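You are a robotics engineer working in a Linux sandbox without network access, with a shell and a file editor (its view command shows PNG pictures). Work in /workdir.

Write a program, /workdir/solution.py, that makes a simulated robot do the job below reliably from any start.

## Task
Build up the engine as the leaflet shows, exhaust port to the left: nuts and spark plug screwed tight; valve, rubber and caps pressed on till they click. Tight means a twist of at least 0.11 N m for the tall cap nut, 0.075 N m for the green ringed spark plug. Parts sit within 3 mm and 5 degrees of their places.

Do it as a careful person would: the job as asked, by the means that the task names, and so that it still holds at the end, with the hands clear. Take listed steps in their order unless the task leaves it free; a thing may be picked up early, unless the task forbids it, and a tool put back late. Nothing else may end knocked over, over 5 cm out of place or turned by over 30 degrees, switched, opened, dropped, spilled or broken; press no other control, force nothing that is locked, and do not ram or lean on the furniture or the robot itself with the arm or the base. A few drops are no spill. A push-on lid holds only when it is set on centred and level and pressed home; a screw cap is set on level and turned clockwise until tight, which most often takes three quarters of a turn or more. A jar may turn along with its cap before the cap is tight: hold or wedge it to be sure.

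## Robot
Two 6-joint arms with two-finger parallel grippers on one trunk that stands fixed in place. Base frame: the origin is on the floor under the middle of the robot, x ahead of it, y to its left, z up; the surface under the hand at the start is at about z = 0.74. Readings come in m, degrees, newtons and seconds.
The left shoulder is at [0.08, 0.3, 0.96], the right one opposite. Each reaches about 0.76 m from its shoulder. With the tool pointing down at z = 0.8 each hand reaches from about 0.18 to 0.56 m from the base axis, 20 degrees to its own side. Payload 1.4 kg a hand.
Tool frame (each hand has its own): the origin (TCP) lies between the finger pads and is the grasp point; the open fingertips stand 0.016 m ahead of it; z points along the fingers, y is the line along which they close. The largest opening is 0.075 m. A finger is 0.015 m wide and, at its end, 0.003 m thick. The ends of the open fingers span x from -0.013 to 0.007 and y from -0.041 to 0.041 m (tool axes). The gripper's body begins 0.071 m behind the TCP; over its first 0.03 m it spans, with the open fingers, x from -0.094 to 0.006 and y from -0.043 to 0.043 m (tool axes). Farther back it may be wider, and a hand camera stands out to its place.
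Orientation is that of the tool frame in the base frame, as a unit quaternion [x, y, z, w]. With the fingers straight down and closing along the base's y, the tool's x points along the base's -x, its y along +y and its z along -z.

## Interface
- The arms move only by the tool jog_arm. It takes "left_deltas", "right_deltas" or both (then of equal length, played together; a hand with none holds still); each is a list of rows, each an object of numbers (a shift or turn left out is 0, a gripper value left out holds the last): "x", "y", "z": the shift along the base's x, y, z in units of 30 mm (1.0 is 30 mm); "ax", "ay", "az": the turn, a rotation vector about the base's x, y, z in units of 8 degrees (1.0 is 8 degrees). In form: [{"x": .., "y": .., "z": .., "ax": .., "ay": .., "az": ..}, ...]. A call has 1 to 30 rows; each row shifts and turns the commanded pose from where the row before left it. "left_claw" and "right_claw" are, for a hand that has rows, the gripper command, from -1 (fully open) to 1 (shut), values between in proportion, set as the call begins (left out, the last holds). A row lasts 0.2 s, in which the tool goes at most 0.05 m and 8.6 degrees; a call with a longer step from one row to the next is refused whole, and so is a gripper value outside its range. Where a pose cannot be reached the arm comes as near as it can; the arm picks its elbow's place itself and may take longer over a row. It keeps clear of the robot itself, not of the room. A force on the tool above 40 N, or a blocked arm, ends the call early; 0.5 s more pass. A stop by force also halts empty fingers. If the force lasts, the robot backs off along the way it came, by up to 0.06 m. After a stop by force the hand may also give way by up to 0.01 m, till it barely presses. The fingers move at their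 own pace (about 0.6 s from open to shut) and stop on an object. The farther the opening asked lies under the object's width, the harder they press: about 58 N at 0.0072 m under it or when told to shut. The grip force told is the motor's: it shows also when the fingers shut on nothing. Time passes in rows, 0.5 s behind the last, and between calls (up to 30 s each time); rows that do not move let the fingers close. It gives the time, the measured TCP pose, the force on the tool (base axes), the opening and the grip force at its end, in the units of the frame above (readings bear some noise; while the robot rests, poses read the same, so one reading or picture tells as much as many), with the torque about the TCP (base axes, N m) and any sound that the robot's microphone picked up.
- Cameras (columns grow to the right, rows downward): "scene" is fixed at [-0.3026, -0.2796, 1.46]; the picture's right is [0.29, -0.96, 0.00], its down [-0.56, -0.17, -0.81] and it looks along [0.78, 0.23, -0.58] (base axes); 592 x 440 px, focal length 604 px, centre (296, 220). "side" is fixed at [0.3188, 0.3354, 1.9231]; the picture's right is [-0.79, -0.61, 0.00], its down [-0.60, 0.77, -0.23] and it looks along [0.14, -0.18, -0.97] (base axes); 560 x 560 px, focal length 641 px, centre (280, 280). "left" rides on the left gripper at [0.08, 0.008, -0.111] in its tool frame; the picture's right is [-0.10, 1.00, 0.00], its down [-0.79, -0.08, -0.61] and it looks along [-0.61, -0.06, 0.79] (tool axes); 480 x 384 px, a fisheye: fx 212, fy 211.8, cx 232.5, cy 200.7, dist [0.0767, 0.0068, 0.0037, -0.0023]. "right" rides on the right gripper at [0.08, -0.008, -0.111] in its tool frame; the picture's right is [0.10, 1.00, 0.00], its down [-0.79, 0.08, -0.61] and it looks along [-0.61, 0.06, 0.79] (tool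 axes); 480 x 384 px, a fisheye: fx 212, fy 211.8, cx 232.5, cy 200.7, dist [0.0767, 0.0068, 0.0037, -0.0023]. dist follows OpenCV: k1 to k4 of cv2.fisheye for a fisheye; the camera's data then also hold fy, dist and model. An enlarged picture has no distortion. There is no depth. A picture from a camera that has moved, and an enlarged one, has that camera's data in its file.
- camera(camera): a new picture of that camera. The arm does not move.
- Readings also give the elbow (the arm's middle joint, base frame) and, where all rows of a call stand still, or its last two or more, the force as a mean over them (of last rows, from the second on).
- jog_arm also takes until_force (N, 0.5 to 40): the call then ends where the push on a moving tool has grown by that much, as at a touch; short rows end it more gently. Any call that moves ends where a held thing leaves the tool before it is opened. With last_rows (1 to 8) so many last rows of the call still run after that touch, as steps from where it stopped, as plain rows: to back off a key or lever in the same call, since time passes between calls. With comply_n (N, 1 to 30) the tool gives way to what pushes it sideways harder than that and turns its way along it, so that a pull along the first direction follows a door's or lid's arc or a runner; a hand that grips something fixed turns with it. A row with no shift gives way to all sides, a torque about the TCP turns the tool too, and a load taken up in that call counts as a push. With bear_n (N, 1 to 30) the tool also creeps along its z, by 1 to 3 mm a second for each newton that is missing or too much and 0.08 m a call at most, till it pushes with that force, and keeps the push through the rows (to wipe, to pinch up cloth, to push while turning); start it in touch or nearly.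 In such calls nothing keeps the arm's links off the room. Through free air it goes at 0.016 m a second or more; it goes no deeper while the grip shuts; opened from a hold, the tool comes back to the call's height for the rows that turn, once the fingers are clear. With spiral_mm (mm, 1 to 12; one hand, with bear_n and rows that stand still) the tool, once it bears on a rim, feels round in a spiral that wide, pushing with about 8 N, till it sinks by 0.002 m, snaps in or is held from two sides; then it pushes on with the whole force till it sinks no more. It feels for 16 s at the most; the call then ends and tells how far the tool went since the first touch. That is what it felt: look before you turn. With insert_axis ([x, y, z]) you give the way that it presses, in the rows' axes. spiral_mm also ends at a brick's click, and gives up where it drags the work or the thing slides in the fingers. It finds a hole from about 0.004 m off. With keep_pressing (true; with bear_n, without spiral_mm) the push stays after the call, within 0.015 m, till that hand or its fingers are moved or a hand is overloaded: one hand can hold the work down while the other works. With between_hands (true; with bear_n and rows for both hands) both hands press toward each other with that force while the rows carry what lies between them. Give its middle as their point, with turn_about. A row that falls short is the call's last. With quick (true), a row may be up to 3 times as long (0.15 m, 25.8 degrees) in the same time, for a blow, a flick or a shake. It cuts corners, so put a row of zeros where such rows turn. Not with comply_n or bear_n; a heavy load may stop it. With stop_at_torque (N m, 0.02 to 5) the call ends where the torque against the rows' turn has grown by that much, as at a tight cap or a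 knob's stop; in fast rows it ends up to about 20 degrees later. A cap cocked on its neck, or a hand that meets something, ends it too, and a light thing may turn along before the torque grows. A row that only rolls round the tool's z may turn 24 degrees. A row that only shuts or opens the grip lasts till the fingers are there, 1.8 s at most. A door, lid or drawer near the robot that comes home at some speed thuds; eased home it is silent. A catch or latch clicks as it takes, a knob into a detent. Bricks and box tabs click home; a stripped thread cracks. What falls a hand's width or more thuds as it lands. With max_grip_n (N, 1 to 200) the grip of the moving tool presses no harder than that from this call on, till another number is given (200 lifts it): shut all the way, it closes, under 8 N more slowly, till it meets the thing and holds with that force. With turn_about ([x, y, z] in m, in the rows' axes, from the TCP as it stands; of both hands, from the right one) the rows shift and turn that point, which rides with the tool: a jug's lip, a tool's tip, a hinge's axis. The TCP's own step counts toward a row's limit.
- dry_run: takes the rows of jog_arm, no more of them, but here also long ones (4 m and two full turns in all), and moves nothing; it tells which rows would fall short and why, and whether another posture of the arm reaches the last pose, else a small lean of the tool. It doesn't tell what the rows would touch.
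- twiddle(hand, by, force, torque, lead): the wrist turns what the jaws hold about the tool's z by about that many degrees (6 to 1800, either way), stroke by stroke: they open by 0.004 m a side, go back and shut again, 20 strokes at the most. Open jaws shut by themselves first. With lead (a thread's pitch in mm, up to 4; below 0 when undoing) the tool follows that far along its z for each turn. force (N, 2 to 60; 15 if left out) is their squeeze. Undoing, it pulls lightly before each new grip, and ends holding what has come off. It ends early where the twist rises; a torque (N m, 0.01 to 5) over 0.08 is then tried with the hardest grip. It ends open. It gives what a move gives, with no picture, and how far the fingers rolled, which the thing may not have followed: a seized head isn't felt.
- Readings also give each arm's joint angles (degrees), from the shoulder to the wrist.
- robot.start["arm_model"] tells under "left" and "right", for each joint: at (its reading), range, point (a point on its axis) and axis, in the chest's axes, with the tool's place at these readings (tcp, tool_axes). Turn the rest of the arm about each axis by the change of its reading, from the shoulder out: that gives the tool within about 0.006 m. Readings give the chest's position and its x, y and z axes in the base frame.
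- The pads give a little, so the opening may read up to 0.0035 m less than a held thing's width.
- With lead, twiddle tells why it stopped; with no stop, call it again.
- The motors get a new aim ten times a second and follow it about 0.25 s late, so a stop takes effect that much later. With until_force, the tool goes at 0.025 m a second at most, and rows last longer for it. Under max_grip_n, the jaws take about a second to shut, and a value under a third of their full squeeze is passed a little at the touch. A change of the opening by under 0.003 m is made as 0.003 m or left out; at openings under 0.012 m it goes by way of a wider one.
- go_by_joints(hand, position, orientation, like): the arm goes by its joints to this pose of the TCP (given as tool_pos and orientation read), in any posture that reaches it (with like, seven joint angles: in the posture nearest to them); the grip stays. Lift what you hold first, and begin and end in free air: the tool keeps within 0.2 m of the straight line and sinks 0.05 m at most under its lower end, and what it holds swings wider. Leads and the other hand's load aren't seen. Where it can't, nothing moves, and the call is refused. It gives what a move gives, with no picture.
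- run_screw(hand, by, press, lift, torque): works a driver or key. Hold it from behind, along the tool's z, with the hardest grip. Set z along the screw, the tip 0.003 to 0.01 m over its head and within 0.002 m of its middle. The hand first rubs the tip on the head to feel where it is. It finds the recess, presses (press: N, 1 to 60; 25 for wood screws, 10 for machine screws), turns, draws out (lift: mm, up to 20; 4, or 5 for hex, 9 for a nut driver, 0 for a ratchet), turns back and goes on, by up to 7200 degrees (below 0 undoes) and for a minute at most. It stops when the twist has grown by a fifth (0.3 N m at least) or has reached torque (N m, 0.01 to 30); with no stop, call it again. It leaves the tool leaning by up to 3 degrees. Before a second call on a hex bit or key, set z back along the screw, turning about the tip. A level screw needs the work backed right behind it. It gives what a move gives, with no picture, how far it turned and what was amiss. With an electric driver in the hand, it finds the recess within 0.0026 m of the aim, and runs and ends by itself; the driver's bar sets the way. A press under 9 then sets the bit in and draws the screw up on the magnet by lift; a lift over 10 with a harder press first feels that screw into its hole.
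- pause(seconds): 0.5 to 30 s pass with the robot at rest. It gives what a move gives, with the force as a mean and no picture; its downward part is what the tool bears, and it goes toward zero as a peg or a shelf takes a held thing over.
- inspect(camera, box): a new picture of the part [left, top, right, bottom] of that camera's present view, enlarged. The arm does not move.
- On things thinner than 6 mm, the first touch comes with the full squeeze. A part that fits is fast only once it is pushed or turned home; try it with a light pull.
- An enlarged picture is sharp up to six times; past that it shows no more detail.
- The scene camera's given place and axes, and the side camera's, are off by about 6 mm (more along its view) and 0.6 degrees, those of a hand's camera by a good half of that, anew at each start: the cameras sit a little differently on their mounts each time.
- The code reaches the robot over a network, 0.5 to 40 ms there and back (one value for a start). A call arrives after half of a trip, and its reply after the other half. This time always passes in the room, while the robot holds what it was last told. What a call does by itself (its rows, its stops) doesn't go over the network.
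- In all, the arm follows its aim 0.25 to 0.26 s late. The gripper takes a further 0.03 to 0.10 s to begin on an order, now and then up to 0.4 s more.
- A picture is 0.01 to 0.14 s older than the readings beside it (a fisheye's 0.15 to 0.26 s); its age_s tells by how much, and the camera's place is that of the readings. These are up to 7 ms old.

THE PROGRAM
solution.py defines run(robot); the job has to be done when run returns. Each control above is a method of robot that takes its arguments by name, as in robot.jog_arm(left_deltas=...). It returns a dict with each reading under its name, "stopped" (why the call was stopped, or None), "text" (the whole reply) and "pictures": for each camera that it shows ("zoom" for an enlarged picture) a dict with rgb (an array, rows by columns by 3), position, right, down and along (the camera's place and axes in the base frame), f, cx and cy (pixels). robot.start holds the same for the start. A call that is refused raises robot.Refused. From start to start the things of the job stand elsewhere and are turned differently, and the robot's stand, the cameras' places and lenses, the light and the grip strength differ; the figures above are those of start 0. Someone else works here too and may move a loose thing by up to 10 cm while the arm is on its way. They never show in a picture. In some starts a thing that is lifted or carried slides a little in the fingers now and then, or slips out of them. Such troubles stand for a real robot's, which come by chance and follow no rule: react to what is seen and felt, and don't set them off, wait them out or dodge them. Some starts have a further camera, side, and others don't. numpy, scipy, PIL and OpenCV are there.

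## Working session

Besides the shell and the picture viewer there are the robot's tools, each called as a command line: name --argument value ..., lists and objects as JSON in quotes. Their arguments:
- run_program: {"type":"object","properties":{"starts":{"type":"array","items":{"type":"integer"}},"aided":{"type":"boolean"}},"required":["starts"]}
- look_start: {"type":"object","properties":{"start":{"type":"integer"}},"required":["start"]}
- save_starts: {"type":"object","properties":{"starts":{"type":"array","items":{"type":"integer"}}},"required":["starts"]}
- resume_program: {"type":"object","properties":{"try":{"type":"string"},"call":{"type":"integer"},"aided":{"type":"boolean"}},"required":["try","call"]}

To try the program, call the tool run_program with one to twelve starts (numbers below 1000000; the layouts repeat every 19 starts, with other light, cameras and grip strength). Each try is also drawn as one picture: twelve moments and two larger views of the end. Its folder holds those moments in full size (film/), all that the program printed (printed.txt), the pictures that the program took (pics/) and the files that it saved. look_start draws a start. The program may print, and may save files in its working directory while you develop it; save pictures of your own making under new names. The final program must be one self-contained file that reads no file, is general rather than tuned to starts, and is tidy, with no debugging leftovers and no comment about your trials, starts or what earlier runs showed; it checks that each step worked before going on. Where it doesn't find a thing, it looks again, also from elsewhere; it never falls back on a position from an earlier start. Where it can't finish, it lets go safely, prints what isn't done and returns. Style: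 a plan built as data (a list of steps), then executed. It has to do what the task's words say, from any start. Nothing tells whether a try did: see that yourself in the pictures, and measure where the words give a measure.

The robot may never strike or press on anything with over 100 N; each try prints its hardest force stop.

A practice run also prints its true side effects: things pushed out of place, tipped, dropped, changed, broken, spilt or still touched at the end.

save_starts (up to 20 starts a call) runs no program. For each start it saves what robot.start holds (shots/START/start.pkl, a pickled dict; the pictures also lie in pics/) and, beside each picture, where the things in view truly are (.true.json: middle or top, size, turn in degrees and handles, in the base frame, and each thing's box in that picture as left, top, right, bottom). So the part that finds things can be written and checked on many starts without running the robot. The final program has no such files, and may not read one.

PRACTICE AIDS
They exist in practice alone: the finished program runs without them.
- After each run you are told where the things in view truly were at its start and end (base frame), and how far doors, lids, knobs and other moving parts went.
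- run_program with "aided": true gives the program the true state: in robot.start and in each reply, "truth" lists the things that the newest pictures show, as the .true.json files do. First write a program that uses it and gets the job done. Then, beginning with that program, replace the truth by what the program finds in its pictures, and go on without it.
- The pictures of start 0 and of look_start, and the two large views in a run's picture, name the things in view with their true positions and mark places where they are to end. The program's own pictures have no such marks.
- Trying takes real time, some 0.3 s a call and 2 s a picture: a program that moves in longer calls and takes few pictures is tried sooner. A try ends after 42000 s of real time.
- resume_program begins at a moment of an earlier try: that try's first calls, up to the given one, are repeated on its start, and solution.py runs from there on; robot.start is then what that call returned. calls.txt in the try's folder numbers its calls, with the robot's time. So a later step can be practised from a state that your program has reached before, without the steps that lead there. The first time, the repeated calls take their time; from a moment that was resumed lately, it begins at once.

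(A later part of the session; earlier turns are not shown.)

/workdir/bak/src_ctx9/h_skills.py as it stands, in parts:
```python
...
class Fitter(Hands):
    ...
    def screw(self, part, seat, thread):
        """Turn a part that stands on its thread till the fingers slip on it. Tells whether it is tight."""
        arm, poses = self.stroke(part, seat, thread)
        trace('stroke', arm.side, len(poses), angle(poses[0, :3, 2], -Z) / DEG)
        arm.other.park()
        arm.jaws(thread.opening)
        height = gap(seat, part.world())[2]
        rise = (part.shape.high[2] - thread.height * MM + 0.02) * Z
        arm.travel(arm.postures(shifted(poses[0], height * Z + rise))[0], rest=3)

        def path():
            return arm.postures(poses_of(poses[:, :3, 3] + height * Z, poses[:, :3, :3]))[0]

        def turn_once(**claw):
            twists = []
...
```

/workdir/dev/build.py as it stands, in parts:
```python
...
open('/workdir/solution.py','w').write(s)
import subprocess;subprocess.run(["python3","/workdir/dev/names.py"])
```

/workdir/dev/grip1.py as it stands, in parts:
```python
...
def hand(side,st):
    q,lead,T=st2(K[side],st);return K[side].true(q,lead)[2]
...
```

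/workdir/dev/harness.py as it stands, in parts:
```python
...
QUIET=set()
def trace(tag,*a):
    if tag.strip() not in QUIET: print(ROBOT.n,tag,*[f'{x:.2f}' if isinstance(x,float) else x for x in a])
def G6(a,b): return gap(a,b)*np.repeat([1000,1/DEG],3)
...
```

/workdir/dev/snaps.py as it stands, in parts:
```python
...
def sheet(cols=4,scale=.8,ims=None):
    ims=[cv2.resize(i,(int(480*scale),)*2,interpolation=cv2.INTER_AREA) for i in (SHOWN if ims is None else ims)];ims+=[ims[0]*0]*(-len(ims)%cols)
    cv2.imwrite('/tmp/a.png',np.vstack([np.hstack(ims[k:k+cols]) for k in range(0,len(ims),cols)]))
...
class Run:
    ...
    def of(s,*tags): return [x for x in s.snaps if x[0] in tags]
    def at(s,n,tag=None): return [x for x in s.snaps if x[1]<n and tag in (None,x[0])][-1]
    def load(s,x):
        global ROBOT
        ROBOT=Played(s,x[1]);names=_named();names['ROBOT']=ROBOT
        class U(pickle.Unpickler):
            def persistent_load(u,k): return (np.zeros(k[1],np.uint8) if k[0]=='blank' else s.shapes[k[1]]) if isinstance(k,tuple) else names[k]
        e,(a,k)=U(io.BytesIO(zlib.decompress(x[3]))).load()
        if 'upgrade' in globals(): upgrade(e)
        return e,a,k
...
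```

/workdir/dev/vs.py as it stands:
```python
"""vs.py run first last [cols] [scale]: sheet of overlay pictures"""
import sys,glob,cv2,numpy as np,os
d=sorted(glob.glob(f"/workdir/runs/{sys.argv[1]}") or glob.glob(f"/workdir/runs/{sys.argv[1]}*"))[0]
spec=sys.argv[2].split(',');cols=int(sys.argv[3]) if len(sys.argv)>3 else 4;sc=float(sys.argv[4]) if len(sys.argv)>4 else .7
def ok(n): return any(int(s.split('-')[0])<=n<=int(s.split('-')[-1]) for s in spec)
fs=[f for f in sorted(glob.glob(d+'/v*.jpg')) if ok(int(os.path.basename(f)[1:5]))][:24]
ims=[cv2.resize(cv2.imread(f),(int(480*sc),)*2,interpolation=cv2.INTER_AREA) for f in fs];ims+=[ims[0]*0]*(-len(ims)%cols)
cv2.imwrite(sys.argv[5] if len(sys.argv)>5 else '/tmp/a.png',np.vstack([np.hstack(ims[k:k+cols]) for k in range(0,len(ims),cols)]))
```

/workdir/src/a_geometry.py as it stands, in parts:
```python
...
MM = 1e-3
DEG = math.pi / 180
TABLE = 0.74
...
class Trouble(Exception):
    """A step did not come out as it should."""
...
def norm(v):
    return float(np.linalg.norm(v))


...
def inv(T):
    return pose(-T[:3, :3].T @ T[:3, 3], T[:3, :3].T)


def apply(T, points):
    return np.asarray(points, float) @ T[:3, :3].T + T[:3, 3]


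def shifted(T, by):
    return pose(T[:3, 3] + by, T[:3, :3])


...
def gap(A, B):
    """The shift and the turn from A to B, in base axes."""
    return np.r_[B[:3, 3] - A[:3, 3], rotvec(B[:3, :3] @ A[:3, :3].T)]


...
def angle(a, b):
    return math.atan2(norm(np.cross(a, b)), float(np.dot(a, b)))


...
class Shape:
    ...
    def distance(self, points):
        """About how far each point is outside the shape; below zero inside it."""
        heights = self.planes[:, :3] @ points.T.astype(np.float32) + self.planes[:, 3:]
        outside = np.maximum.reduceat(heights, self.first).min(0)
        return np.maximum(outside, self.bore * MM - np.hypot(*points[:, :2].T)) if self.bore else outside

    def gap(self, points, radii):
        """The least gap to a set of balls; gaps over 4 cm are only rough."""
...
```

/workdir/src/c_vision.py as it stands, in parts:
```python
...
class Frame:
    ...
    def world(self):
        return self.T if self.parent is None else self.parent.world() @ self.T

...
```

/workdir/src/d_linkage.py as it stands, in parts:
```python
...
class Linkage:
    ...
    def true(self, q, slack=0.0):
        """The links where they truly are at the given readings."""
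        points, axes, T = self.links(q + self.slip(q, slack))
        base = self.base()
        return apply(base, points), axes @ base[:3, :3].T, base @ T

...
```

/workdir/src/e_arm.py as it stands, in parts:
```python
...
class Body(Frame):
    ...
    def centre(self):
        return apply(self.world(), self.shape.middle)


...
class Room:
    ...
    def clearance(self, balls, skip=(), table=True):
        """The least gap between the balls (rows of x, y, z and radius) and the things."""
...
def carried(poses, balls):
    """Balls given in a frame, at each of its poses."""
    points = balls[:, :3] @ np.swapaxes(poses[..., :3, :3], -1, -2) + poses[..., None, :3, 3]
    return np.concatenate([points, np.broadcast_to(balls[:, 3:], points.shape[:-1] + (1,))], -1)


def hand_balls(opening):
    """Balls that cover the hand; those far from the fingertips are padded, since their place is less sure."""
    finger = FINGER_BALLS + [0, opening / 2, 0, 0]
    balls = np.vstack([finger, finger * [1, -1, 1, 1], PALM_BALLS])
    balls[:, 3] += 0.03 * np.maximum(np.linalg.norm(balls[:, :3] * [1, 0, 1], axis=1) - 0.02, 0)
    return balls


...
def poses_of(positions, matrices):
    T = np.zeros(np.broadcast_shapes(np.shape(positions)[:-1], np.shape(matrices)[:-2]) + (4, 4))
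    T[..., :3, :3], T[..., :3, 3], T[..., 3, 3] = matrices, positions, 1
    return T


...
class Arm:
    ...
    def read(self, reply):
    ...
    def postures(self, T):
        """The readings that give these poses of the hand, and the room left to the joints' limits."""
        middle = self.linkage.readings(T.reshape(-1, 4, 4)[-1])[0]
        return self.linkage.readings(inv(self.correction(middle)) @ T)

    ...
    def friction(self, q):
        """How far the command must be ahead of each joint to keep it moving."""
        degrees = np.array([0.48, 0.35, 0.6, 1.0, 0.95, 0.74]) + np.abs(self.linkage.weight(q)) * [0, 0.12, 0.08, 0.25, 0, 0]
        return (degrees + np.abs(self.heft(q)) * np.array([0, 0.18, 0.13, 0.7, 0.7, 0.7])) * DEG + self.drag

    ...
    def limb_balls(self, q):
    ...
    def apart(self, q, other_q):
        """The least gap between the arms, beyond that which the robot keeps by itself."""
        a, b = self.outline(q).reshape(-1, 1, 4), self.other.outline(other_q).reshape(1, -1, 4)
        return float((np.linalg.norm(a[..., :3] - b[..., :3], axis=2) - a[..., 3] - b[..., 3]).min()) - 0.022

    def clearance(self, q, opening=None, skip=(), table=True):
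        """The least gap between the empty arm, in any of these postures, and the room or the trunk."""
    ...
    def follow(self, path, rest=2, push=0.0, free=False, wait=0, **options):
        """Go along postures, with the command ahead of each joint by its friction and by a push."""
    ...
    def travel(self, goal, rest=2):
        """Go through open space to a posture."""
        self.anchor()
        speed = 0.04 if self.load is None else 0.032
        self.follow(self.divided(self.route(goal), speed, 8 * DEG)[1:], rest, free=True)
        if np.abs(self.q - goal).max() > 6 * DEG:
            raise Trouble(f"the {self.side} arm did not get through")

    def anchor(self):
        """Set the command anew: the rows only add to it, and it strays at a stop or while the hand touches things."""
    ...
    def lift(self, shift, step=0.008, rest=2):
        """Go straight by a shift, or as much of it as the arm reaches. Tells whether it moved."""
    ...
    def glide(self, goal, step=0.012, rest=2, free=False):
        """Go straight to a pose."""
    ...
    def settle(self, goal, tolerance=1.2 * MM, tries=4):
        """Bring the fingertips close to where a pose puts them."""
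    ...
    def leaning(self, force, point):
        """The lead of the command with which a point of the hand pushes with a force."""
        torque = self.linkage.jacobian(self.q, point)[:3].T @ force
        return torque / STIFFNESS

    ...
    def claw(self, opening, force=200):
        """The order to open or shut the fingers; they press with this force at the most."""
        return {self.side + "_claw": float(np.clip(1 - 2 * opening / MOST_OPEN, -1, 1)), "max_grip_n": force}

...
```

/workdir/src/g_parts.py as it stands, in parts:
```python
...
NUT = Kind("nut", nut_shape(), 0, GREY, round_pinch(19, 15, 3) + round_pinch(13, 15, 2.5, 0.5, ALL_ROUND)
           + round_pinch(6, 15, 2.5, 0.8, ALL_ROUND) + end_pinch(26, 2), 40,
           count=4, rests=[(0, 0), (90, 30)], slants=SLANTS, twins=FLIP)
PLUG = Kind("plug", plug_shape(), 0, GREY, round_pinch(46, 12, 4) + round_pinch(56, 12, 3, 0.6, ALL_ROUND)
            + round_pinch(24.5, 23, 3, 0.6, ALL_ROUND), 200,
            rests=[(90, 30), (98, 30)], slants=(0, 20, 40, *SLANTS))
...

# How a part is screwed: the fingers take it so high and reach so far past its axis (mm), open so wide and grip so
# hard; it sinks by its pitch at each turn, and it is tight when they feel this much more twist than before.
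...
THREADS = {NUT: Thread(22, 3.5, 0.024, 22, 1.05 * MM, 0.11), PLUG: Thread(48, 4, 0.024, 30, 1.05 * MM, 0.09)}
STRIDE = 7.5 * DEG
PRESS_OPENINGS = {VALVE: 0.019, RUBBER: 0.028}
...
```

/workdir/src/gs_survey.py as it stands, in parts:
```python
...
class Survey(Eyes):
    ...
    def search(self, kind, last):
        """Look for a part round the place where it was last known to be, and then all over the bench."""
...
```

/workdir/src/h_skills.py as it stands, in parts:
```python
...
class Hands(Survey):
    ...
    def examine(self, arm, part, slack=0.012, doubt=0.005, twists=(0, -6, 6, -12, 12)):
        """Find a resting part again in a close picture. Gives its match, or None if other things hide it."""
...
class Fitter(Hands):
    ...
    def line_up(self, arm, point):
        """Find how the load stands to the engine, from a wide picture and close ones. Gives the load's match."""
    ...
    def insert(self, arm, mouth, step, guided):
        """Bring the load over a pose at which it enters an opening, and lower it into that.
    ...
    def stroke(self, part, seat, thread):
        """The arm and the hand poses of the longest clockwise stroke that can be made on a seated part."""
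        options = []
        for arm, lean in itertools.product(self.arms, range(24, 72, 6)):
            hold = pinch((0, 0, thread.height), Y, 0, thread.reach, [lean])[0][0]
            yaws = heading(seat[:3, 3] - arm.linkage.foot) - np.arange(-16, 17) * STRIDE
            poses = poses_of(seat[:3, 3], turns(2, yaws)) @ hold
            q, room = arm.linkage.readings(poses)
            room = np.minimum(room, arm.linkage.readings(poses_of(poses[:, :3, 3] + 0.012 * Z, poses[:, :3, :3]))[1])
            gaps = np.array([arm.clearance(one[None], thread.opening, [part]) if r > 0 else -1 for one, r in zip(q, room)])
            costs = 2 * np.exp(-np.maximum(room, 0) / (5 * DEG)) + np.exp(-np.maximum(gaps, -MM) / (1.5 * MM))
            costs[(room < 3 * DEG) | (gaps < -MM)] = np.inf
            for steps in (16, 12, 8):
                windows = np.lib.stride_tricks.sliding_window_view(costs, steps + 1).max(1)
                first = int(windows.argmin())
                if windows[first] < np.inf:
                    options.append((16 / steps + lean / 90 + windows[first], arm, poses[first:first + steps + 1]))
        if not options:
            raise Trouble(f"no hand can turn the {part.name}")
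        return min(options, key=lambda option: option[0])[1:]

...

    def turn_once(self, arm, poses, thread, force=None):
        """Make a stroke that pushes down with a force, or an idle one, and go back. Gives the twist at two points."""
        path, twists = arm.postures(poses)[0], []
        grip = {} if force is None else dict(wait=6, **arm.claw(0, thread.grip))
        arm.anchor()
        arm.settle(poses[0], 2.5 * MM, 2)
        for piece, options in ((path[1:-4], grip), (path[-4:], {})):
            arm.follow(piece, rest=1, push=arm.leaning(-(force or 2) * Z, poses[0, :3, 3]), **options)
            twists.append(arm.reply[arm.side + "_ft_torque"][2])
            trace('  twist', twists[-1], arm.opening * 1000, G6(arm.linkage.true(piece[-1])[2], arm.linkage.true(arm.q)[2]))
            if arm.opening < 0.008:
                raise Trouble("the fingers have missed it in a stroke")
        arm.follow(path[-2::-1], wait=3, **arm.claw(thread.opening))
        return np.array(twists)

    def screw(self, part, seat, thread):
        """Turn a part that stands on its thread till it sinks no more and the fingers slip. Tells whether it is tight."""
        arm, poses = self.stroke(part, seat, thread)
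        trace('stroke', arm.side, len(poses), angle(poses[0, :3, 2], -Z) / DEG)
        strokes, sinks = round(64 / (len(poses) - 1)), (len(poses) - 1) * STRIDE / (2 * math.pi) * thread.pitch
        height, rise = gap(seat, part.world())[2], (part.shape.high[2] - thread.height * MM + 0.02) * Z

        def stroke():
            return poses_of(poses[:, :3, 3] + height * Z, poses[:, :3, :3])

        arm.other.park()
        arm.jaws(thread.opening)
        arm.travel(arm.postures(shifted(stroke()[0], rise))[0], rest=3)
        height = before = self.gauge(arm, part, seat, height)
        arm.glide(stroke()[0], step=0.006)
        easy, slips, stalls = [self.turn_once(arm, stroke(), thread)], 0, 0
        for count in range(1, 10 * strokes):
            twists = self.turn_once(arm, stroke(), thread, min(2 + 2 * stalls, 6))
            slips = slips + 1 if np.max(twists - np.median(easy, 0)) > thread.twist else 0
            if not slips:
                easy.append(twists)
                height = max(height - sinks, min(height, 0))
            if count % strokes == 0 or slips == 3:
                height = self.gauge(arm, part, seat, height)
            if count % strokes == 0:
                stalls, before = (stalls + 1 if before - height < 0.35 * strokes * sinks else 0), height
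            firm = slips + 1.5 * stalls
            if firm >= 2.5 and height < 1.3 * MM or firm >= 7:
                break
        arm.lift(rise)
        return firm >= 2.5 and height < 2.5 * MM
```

```bash
cd /workdir; cat > /tmp/e3.py <<'E'
import sys;sys.path.insert(0,'/workdir/dev');from sub import *
G,H,E,R,S='src/g_parts.py','src/h_skills.py','src/e_arm.py','src/gr_finder.py','src/gs_survey.py'
cut(H,'    def turn_once(','    def screw(','''    def turn_once(self, arm, poses, thread, force=None):
        """Make a stroke that pushes down with a force, or an idle one over the part. Gives the twist at two points.

        It begins and ends over the first pose: open fingers that turn beside the part would catch on it."""
        high = poses_of(poses[:, :3, 3] + thread.rise * MM * Z, poses[:, :3, :3])
        path, grip, twists = arm.postures(high)[0], {}, []
        arm.anchor()
        if force:
            for _ in range(3):
                arm.settle(high[0], 2.5 * MM, 3)
                arm.glide(poses[0], step=0.006, rest=1)
                trace('  down', G6(poses[0], arm.hand.T))
                if norm(gap(poses[0], arm.hand.T)[:3]) < 6 * MM:
                    break
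                arm.glide(high[0], step=0.006)
            arm.settle(poses[0], 3 * MM, 2)
            path, grip = arm.postures(poses)[0], dict(wait=6, **arm.claw(0, thread.grip))
        for piece, options in ((path[1:-4], grip), (path[-4:], {})):
            arm.follow(piece, rest=1, push=arm.leaning(-(force or 0) * Z, poses[0, :3, 3]), **options)
            twists.append(arm.reply[arm.side + "_ft_torque"][2])
            trace('  twist', twists[-1], arm.opening * 1000, G6(arm.linkage.true(piece[-1])[2], arm.linkage.true(arm.q)[2]))
            if arm.opening < 0.008:
                raise Trouble("the fingers have missed it in a stroke")
        back = arm.postures(high[::-1])[0]
        rising = np.linspace(path[-1], back[0], 4)[[1, 2, 3, 3]]
        arm.follow(np.vstack([rising, back]), wait=3, **arm.claw(thread.opening))
        return np.array(twists)

''')
sub(H,"        arm.glide(stroke()[0], step=0.006)\n","        arm.glide(shifted(stroke()[0], thread.rise * MM * Z), step=0.006)\n")
sub(H,"height, rise = gap(seat, part.world())[2], (part.shape.high[2] - thread.height * MM + 0.02) * Z","height = gap(seat, part.world())[2]")
sub(H,"arm.travel(arm.postures(shifted(stroke()[0], rise))[0], rest=3)","arm.travel(arm.postures(shifted(stroke()[0], (thread.rise + 8) * MM * Z))[0], rest=3)")
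sub(H,"        arm.lift(rise)\n        return firm","        arm.lift(0.012 * Z)\n        return firm")
sub(H,"poses_of(poses[:, :3, 3] + 0.012 * Z, poses[:, :3, :3]))[1])\n            gaps","poses_of(poses[:, :3, 3] + 0.02 * Z, poses[:, :3, :3]))[1])\n            gaps")
cut(G,'# How a part is screwed','STRIDE =','''# How a part is screwed: the fingers take it so high, reach so far past its axis and rise so far to clear it (mm),
# open so wide and grip so hard; it sinks by its pitch at each turn, and it is tight when they feel this much more
# twist than before.
Thread = collections.namedtuple("Thread", "height reach rise opening grip pitch twist")
THREADS = {NUT: Thread(22, 3.5, 16, 0.026, 22, 1.05 * MM, 0.11), PLUG: Thread(48, 4, 24, 0.028, 30, 1.05 * MM, 0.09)}
''')
E
python3 /tmp/e3.py; grep -n -A8 "^def plug_shape\|^def nut_shape" src/b_shapes.py | cut -c1-150; cd runs; f(){ echo "-- $1"; awk -v a=$2 -v b=$3 '$1>=a && $1<=b' 069_start$1/log.txt | grep -E " (grip|load|off|lowered|plan|watched|shake|sink|triangulate) " | sed 's/  */ /g' | cut -c1-120; }; f 25 960 1088 | awk '/ off /{last=$0;next} {if(last)print last; last=""; print}'
```

```text
144:def nut_shape():
145-    s = Shape(0.8)
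146-    s.prism(hexagon(13), 0, 24.8, "grey")
147-    s.solid(np.vstack([level(hexagon(13), 24.8), level(hexagon(11), 26)]), "grey")
148-    s.loop(hexagon(11), 26)
149-    s.ring(4.4, 0)
150-    return s.finish()
151-
152-
153:def plug_shape():
154-    s = Shape(1.0)
155-    s.lathe([(5.5, 0), (6.8, 1), (6.8, 12)], "black", rings=(0, 2))
156-    s.lathe([(10, 12), (10, 20)], "grey")
157-    s.prism(hexagon(20.6), 20, 29.2, "grey")
158-    s.lathe([(6, 29.2), (6, 60.4), (5, 61.9)], "grey")
159-    s.lathe([(3, 61.9), (3, 69.3)], "grey")
160-    for z in (33.9, 35, 36.4, 37.5):
161-        s.ring(6.05, z)
-- 25
966 grip 14.80 of 16.00 33.60 [ 0.28 -0.5 -1.01 -0.85 -1.24 -0.52]
968 load washer 1.00 98 [-0.22 0.01 -0.49 -0.15 0.03 0.21] opening 14.80
971 load washer 0.96 97 [ 0.16 0.01 -0.29 0.05 0.04 -0.06] opening 14.80
973 watched True
976 load washer 0.96 98 [ 0.1 -0.01 -0.17 -0.01 -0.06 0.02] opening 14.80
978 triangulate [0.89 0.87 0.87 0.87 0.87 0.87] [-0.6 -0.64 0.46 -0.25 0.07 0.06]
986 off [0.1 0.32] height 5.33 [ 0.02 -0.71 0. ]
987 sink 9.83 short 6.50
988 sink 9.83 short 5.94
991 lowered [-0.07 -0.56 2.99 -0.29 0.61 -0. ]
992 shake 3 [-2.11 -0.36 -1.42 -0.06 0.67 -0.14]
996 lowered [-2.08 -1.86 0.31 0.36 -0.06 -0. ]
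1001 load washer 0.96 100 [ 0. 0.03 -0.08 -0.25 -0.42 0.33] opening 14.80
1003 triangulate [0.81 0.79 0.8 0.8 0.8 0.79] [-0.9 -0.98 0.68 -0.2 0.18 0.03]
1023 off [-0.2 0.16] height 4.10 [-0.4 -1.2 0. ]
1024 sink 8.60 short 7.68
1025 sink 8.60 short 7.43
1028 lowered [ 0.18 -0.14 3.41 0.5 0.87 -0. ]
1029 shake 3 [-2.49 -0.72 -2.18 -0.14 0.58 -0.07]
1033 lowered [-2.29 -1.54 0.34 1.09 0.35 -0. ]
1038 load washer 0.96 101 [ 0.01 0.03 -0.05 -0.1 -0.34 0.12] opening 14.80
1040 triangulate [0.86 0.84 0.84 0.84 0.84 0.84] [-0.46 -0.44 0.38 -0.1 0.01 0.05]
1052 off [-0.15 -0.13] height 6.48 [-0.44 -1.37 0.01]
1053 sink 10.98 short 9.20
1054 sink 10.98 short 8.59
1057 lowered [ 0.31 0.09 3.83 0.52 0.95 -0. ]
1058 shake 3 [-2.75 -0.85 -2.03 -0.2 0.71 -0.07]
1062 lowered [-2.65 -1.4 0.55 -0.44 2.41 -0. ]
1067 load washer 0.97 102 [ 0.01 0.01 -0.03 -0.01 -0.21 0.01] opening 14.80
1069 triangulate [0.92 0.9 0.9 0.9 0.9 0.9 ] [-0.14 -0.12 0.11 -0.08 0.05 0.02]
1077 off [0.2 0.2] height 6.07 [ 0.19 -0.65 0. ]
1078 sink 10.57 short 7.67
1079 sink 10.57 short 7.57
1082 lowered [-0.13 -0.34 3.57 -0.13 0.04 0. ]
1083 shake 3 [-2.07 -0.67 -2.22 -0.17 0.7 -0.2 ]
1087 lowered [-2.39 -1.65 0.38 0.28 0. -0. ]
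```

```bash
cd /workdir/runs; python3 - <<'E'
import re
for s,n in ((22,1153),(22,1474),(22,1736),(24,1256),(24,1554),(25,1088),(30,977),(30,1340),(34,1233),(36,1410),(37,1031)):
    L=open(f'069_start{s}/log.txt').read().split('\n');i=[k for k,l in enumerate(L) if l.startswith(f'CK call {n} ')][0]
    j=max(k for k in range(i) if ' plan washer' in L[k]);done=[l for l in L[:i] if ' done ' in l][-1].split()[-2]
    low=[np for l in L[j:i] if (np:=re.search(r'lowered \[(.*)\]',l))]
    print(s,n,'step',int(done)+1,re.search(r"\('(\w+)', 'hold (\d+) lean (-?\d+)",L[j]).groups(),[l.split()[-1] for l in L[j:i] if 'watched' in l],' | '.join(' '.join('%.1f'%float(x) for x in m[1].split()[:3]) for m in low))
E
cd ../dev; python3 vs.py 069_start25 1026-1033 4 0.62
```

```text
22 1153 step 10 ('right', '9', '30') ['True'] 0.5 -0.0 5.8 | -2.2 -2.5 0.2 | 0.6 -2.0 4.4 | -0.3 -2.8 0.3 | 0.6 -1.0 1.6 | 0.2 -3.1 0.4 | 0.4 -0.8 5.2 | -1.8 -2.7 1.0
22 1474 step 11 ('right', '8', '24') ['True'] 1.1 0.8 5.5 | -2.1 -1.0 -0.0 | -0.6 0.2 -1.8 | -0.6 0.2 -1.9 | 0.1 0.0 -1.1 | -0.4 0.2 -1.1 | -0.2 0.3 -1.7 | -0.6 0.3 -2.0
22 1736 step 12 ('right', '9', '30') ['True'] 0.1 -0.1 5.5 | -3.8 -2.4 0.3 | -0.5 0.3 5.8 | -4.1 -2.1 0.3 | 0.4 1.0 6.5 | -3.1 -0.8 0.3 | -0.0 0.0 6.6 | -2.7 -1.4 3.6
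24 1256 step 10 ('right', '9', '30') ['True'] 0.5 0.2 -0.1 | 0.4 -0.8 -0.7 | -0.3 0.2 0.1 | -0.4 -0.8 -0.6 | 0.2 -0.0 -0.1 | 0.1 -1.0 -0.6 | 0.2 -0.3 -0.3 | 0.2 -1.0 -0.6
24 1554 step 12 ('right', '9', '30') ['True'] 0.0 0.2 4.2 | -4.0 -1.7 0.2 | 0.0 -0.1 4.8 | -4.2 -2.2 0.4 | 0.7 0.7 5.2 | -3.5 -1.3 0.2 | -0.3 0.8 5.3 | -4.9 -1.2 0.2
25 1088 step 13 ('right', '9', '30') ['True'] -0.1 -0.6 3.0 | -2.1 -1.9 0.3 | 0.2 -0.1 3.4 | -2.3 -1.5 0.3 | 0.3 0.1 3.8 | -2.6 -1.4 0.6 | -0.1 -0.3 3.6 | -2.4 -1.6 0.4
30 977 step 10 ('right', '9', '30') ['True'] -0.4 -0.5 -1.8 | -0.2 -0.6 -1.9 | -0.4 -0.2 -1.5 | -0.4 -0.5 -1.8 | -0.0 -0.4 -1.7 | -0.2 -0.7 -1.8 | -0.3 -0.5 -1.6 | -0.3 -0.7 -1.7
30 1340 step 12 ('right', '9', '30') ['True'] 0.1 -0.2 2.9 | -1.7 -1.6 0.3 | 0.5 0.4 3.3 | -1.8 -1.2 0.3 | -0.4 0.5 2.6 | -2.3 -0.7 0.3 | 0.1 0.3 3.0 | -2.0 -0.9 0.3
34 1233 step 13 ('right', '9', '30') ['True'] 0.6 -0.0 4.5 | -1.9 -2.2 0.4 | -0.3 -0.4 -1.6 | -0.2 -0.7 -1.9 | 0.6 0.5 4.5 | -2.3 -0.9 0.3 | -0.2 -0.4 -1.5 | -0.2 -0.7 -1.8
36 1410 step 10 ('right', '24', '30') ['True'] -0.4 0.1 1.6 | -1.8 -1.1 0.3 | 0.4 -0.1 1.9 | -1.1 -1.5 0.2 | -0.2 0.1 2.2 | -1.0 -1.0 -0.2 | -0.2 -0.0 2.2 | -1.9 -1.3 0.2
37 1031 step 11 ('left', '8', '24') ['True'] -1.4 0.7 0.3 | -0.8 0.6 -0.3 | -0.1 0.2 -0.3 | -0.6 0.5 -0.5 | -0.2 0.5 -0.6 | -0.4 0.6 -0.7 | -0.4 0.4 -0.8 | -0.5 0.4 -0.9
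```

View /tmp/a.png

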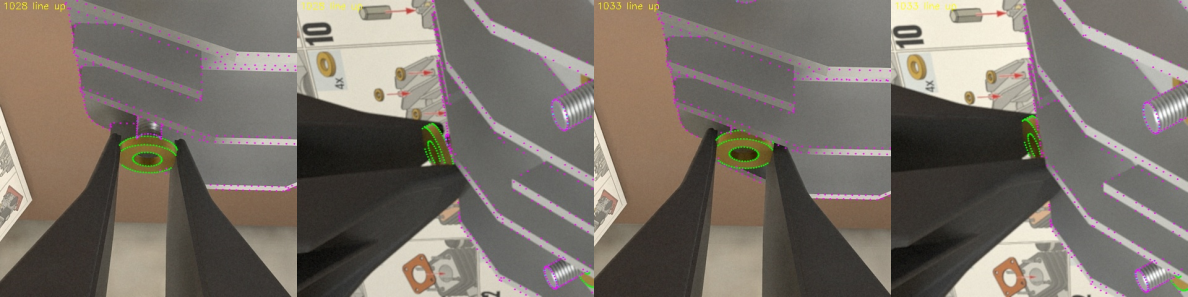

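```bash
cd /workdir/dev; cat > t82.py <<'E'
exec(open('snaps.py').read())
QUIET.update(['lock','line up'])
def near(e,a,T,op,skip=()):
    B=carried(T,hand_balls(op));out=[]
    for b in e.room.bodies:
        if b in skip: continue
        d=b.shape.distance(apply(inv(b.world()),B[:,:3]))-B[:,3];k=d.argmin()
        if d[k]<.008: out.append((b.name,round(float(d[k])*1000,1),(hand_balls(op)[k,:3]*1000).round().astype(int).tolist()))
    return out
for s,n in ((25,1026),(22,1700),(24,1520),(30,1310),(30,950),(24,1230),(37,1000)):
    R=Run(f'069_start{s}');L=open(R.dir+'/log.txt').read().split('\n')
    m=[int(l.split()[0]) for l in L if ' sink ' in l and int(l.split()[0])>=n-3][0]
    x=[x for x in R.of('line_up') if x[1]>=m][0];e,a,k=R.load(x);arm=a[0];e.line_up(*a)
    print('==',s,m,x[1],'q',(arm.q/DEG).round(1),'lead',(arm.aim-arm.q)/DEG,'fric',arm.friction(arm.q)/DEG,'droop',arm.droop/DEG)
    print('   ',near(e,arm,arm.hand.T,arm.opening,[arm.load]),'apart',round(arm.apart(arm.q,arm.other.q)*1000),'limbs',round(e.room.clearance(arm.limb_balls(arm.q)[3:])*1000))
    for j in range(m-4,x[1]+1):
        k,r=R.replies[j]
        if k!='inspect': print('   ',j,k,r[arm.side+'_joint angles'],r[arm.side+'_ft_force'],np.round(r[arm.side+'_tool_pos'][2],4))
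E
python3 t82.py; grep -n "STUD_TOP =\|STUD_TOP," ../src/*.py | head -2
```

```text
== 25 1024 1025 q [ 16.6  37.2  66.8  48.6  75.6 -14.8] lead [ 0.2   3.37  0.32 -0.41  0.22  0.31] fric [0.24 1.72 1.22 1.3  0.88 0.83] droop [-0.04 -0.3  -0.26  0.01 -0.02  0.02]
    [('engine', 3.9, [5, 8, 10]), ('head', 1.0, [-6, 10, 16])] apart 42 limbs 324
    1020 jog_arm [16.6, 37.1, 0.0, 66.8, 48.6, 75.6, -14.8] [0.3, -1.3, 2.1] 0.9394
    1024 jog_arm [16.6, 37.2, 0.0, 66.8, 48.6, 75.6, -14.8] [-2.3, -1.7, 4.7] 0.9384
    1025 jog_arm [16.6, 37.2, 0.0, 66.8, 48.6, 75.6, -14.8] [-5.5, -2.3, 4.0] 0.9381
== 22 1701 1702 q [32.2 25.7 82.8 41.1 86.7 -5.4] lead [ 0.25  3.58 -0.11 -0.24  0.54  0.2 ] fric [0.23 1.56 1.05 1.31 0.79 0.57] droop [-0.04 -0.28 -0.17 -0.03 -0.04 -0.  ]
    [('engine', 3.9, [5, -8, 13]), ('head', 1.2, [-6, -7, 16])] apart 24 limbs 329
    1697 jog_arm [32.3, 25.3, 0.0, 82.5, 41.4, 86.9, -5.4] [2.0, 0.7, -0.3] 0.9525
    1701 jog_arm [32.2, 25.6, 0.0, 82.8, 41.1, 86.7, -5.4] [-5.1, -3.4, 3.7] 0.9485
    1702 jog_arm [32.2, 25.7, 0.0, 82.8, 41.1, 86.7, -5.4] [-6.0, -4.1, 4.2] 0.9482
== 24 1544 1545 q [ 25.4  31.1  74.4  48.1  79.9 -19. ] lead [ 0.22  3.41  0.21 -0.46 -0.25 -0.31] fric [0.23 1.47 1.17 1.35 0.9  0.8 ] droop [-0.01 -0.24 -0.28  0.05  0.02 -0.01]
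    [('engine', 3.4, [6, -7, 16]), ('head', 0.5, [-6, -10, 16])] apart 51 limbs 329
    1540 jog_arm [25.4, 30.7, 0.0, 74.2, 48.3, 79.9, -19.0] [0.4, -2.1, 2.3] 0.9484
    1544 jog_arm [25.4, 31.0, 0.0, 74.4, 48.2, 79.9, -19.0] [-8.6, -3.9, 2.9] 0.9453
    1545 jog_arm [25.4, 31.1, 0.0, 74.4, 48.1, 79.9, -19.0] [-7.2, -4.0, 4.1] 0.9449
== 30 1330 1331 q [ 30.6  22.1  89.5  35.   81.3 -13.9] lead [-0.01  2.91  0.11 -0.22 -0.36 -0.4 ] fric [0.23 1.39 0.99 1.31 0.83 0.78] droop [-0.08 -0.3  -0.22  0.08 -0.04 -0.06]
    [('engine', 3.5, [5, -7, 13]), ('head', 2.4, [-8, -10, 13])] apart 26 limbs 324
    1326 jog_arm [30.6, 21.6, 0.0, 89.3, 35.2, 81.3, -13.9] [4.7, 3.5, -0.1] 0.9508
    1330 jog_arm [30.6, 22.0, 0.0, 89.5, 35.0, 81.3, -13.9] [-3.1, -1.9, 1.6] 0.9467
    1331 jog_arm [30.6, 22.1, 0.0, 89.5, 35.0, 81.3, -13.9] [-4.3, -2.4, 4.1] 0.9464
== 30 967 968 q [ 22.7  29.3  79.   43.2  74.8 -28.4] lead [ 0.15  2.41 -0.07 -0.26  0.53 -0.23] fric [0.23 1.51 1.07 1.32 0.8  0.75] droop [-0.08 -0.32 -0.2   0.05 -0.06 -0.09]
    [('engine', 3.5, [6, 7, 16]), ('head', 1.7, [-6, -10, 16])] apart 48 limbs 99
    963 jog_arm [22.7, 28.4, 0.0, 78.4, 43.6, 74.9, -28.4] [10.0, 3.5, 2.3] 0.9509
    967 jog_arm [22.6, 29.3, 0.0, 78.9, 43.2, 74.8, -28.4] [-3.6, -1.8, 1.4] 0.9411
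    968 jog_arm [22.7, 29.3, 0.0, 78.9, 43.2, 74.8, -28.4] [-5.4, -2.7, 2.3] 0.9408
== 24 1246 1247 q [ 17.2  36.   68.3  50.3  72.  -34.4] lead [ 0.04  2.81  0.19 -0.31  0.25  0.47] fric [0.23 1.52 1.17 1.31 0.89 0.8 ] droop [-0.   -0.32 -0.32  0.01  0.03 -0.  ]
    [('engine', 3.4, [5, 8, 10]), ('head', 0.9, [-6, -7, 16])] apart 25 limbs 322
    1242 jog_arm [17.2, 35.2, 0.0, 68.1, 50.4, 72.0, -34.3] [-0.4, 0.0, 2.1] 0.9466
    1246 jog_arm [17.2, 36.0, 0.0, 68.3, 50.3, 72.0, -34.4] [-4.2, -1.3, 2.6] 0.9397
    1247 jog_arm [17.2, 36.0, 0.0, 68.3, 50.3, 72.0, -34.4] [-6.3, -2.2, 3.3] 0.9392
== 37 997 998 q [-30.6  41.3  58.   66.6 106.8  45.2] lead [ 0.06  2.49  0.55 -0.75  0.42  0.32] fric [0.23 1.72 1.12 1.32 0.89 0.75] droop [-0.02 -0.3  -0.2  -0.05  0.01  0.03]
    [('engine', 3.6, [3, 7, 16]), ('head', 2.1, [-10, 8, 10])] apart 26 limbs 307
    993 jog_arm [30.7, 40.3, 0.0, 58.0, 66.6, 73.2, -45.2] [8.2, -5.0, 2.2] 0.9438
    997 jog_arm [30.7, 41.3, 0.0, 58.0, 66.6, 73.3, -45.2] [-5.7, 3.6, 1.8] 0.9353
    998 jog_arm [30.7, 41.3, 0.0, 58.0, 66.6, 73.2, -45.2] [-1.8, -0.1, 5.3] 0.9352
../src/b_shapes.py:4:DECK, STUD_TOP = 92.0, 184.2
```

```bash
cd /workdir/dev; sed -n '/^def palm_shape/,$p' ../src/b_shapes.py | tail -28; cat > t83.py <<'E'
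exec(open('snaps.py').read())
QUIET.update(['lock','line up','examine'])
def near(e,a,T,op,skip=()):
    B=carried(T,hand_balls(op));out=[]
    for b in e.room.bodies:
        if b in skip: continue
        d=b.shape.distance(apply(inv(b.world()),B[:,:3]))-B[:,3];k=d.argmin()
        if d[k]<.006: out.append((b.name,round(float(d[k])*1000,1),(hand_balls(op)[k,:3]*1000).round().astype(int).tolist()))
    return out
for s,n in ((24,1290),(30,1012)):
    R=Run(f'069_start{s}');x=R.at(n,'examine');e,a,k=R.load(x);arm,part=a[:2];e.examine(*a)
    for j in (n-5,n):
        arm.command=None;arm.read(R.replies[j][1]);print(s,j,arm.opening,angle(arm.hand.T[:3,2],-Z)/DEG,near(e,arm,arm.hand.T,arm.opening),'washer in tool',apply(inv(arm.hand.T),part.centre())*1000,part.T[2,3]-TABLE)
sheet(2,.7)
E
python3 t83.py
```

```text
    s.solid(np.vstack([level(polygon(32, 12), z) for z in (-86, -200)]), "black", at(-43.5))
    return s.finish()


def camera_shape():
    s = Shape(3.0)
    s.box((-20, -12, -132), (100, 12, -112), "black")
    return s.finish()


def finger_balls():
    """Balls (x, y, z, radius) that cover the finger on the +y side; they are finest at the tip."""
    balls = []
    for z in (16, 13, 10, 6, 2, -3, -9, -16, -24, -33, -42, -50, -60):
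        far, inner, outer = (np.interp(-z, -FINGER[:, 0], FINGER[:, k]) for k in (1, 2, 3))
        radius = min((outer - inner) / 2, (16 - z) / 8)
        for x in np.linspace(FINGER_EDGE - radius, far + radius, 2 + round((FINGER_EDGE - far) / (4 + 2 * radius))):
            balls += [(x, y, z, radius) for y in {round(inner + radius, 1), round(outer - radius, 1)}]
    return np.array(balls) * MM


FINGER_BALLS = finger_balls()
PALM_BALLS = np.array([(x, y, -74, 14) for x in (-84, -64, -44, -24, -4) for y in (-32, -11, 11, 32)]
                      + [(-43.5, 0, z, 32) for z in (-100, -125, -150, -175)] + [(-80, 0, -95, 18)]
                      + [(x, 0, -124, 10) for x in (0, 18, 36, 54, 70)] + [(88, 0, -121, 21)]) * MM
FINGERS, PALM, CAMERA = {side: finger_shape(side) for side in (1, -1)}, palm_shape(), camera_shape()


24 1285 0.0297 30.06467296810315 [('washer', 5.9, [6, 15, 16])] washer in tool [ 4.12  0.84 15.23] 0.003525393244147801
24 1290 0.0301 29.961476439196996 [('washer', 5.9, [6, 15, 16])] washer in tool [ 3.46  1.07 14.82] 0.003525393244147801
30 1007 0.0299 30.095075119860514 [] washer in tool [ 5.59 -0.53 14.42] 0.003334829354504132
30 1012 0.0299 30.110773241580596 [] washer in tool [ 5.11 -0.67 14.1 ] 0.003334829354504132
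```

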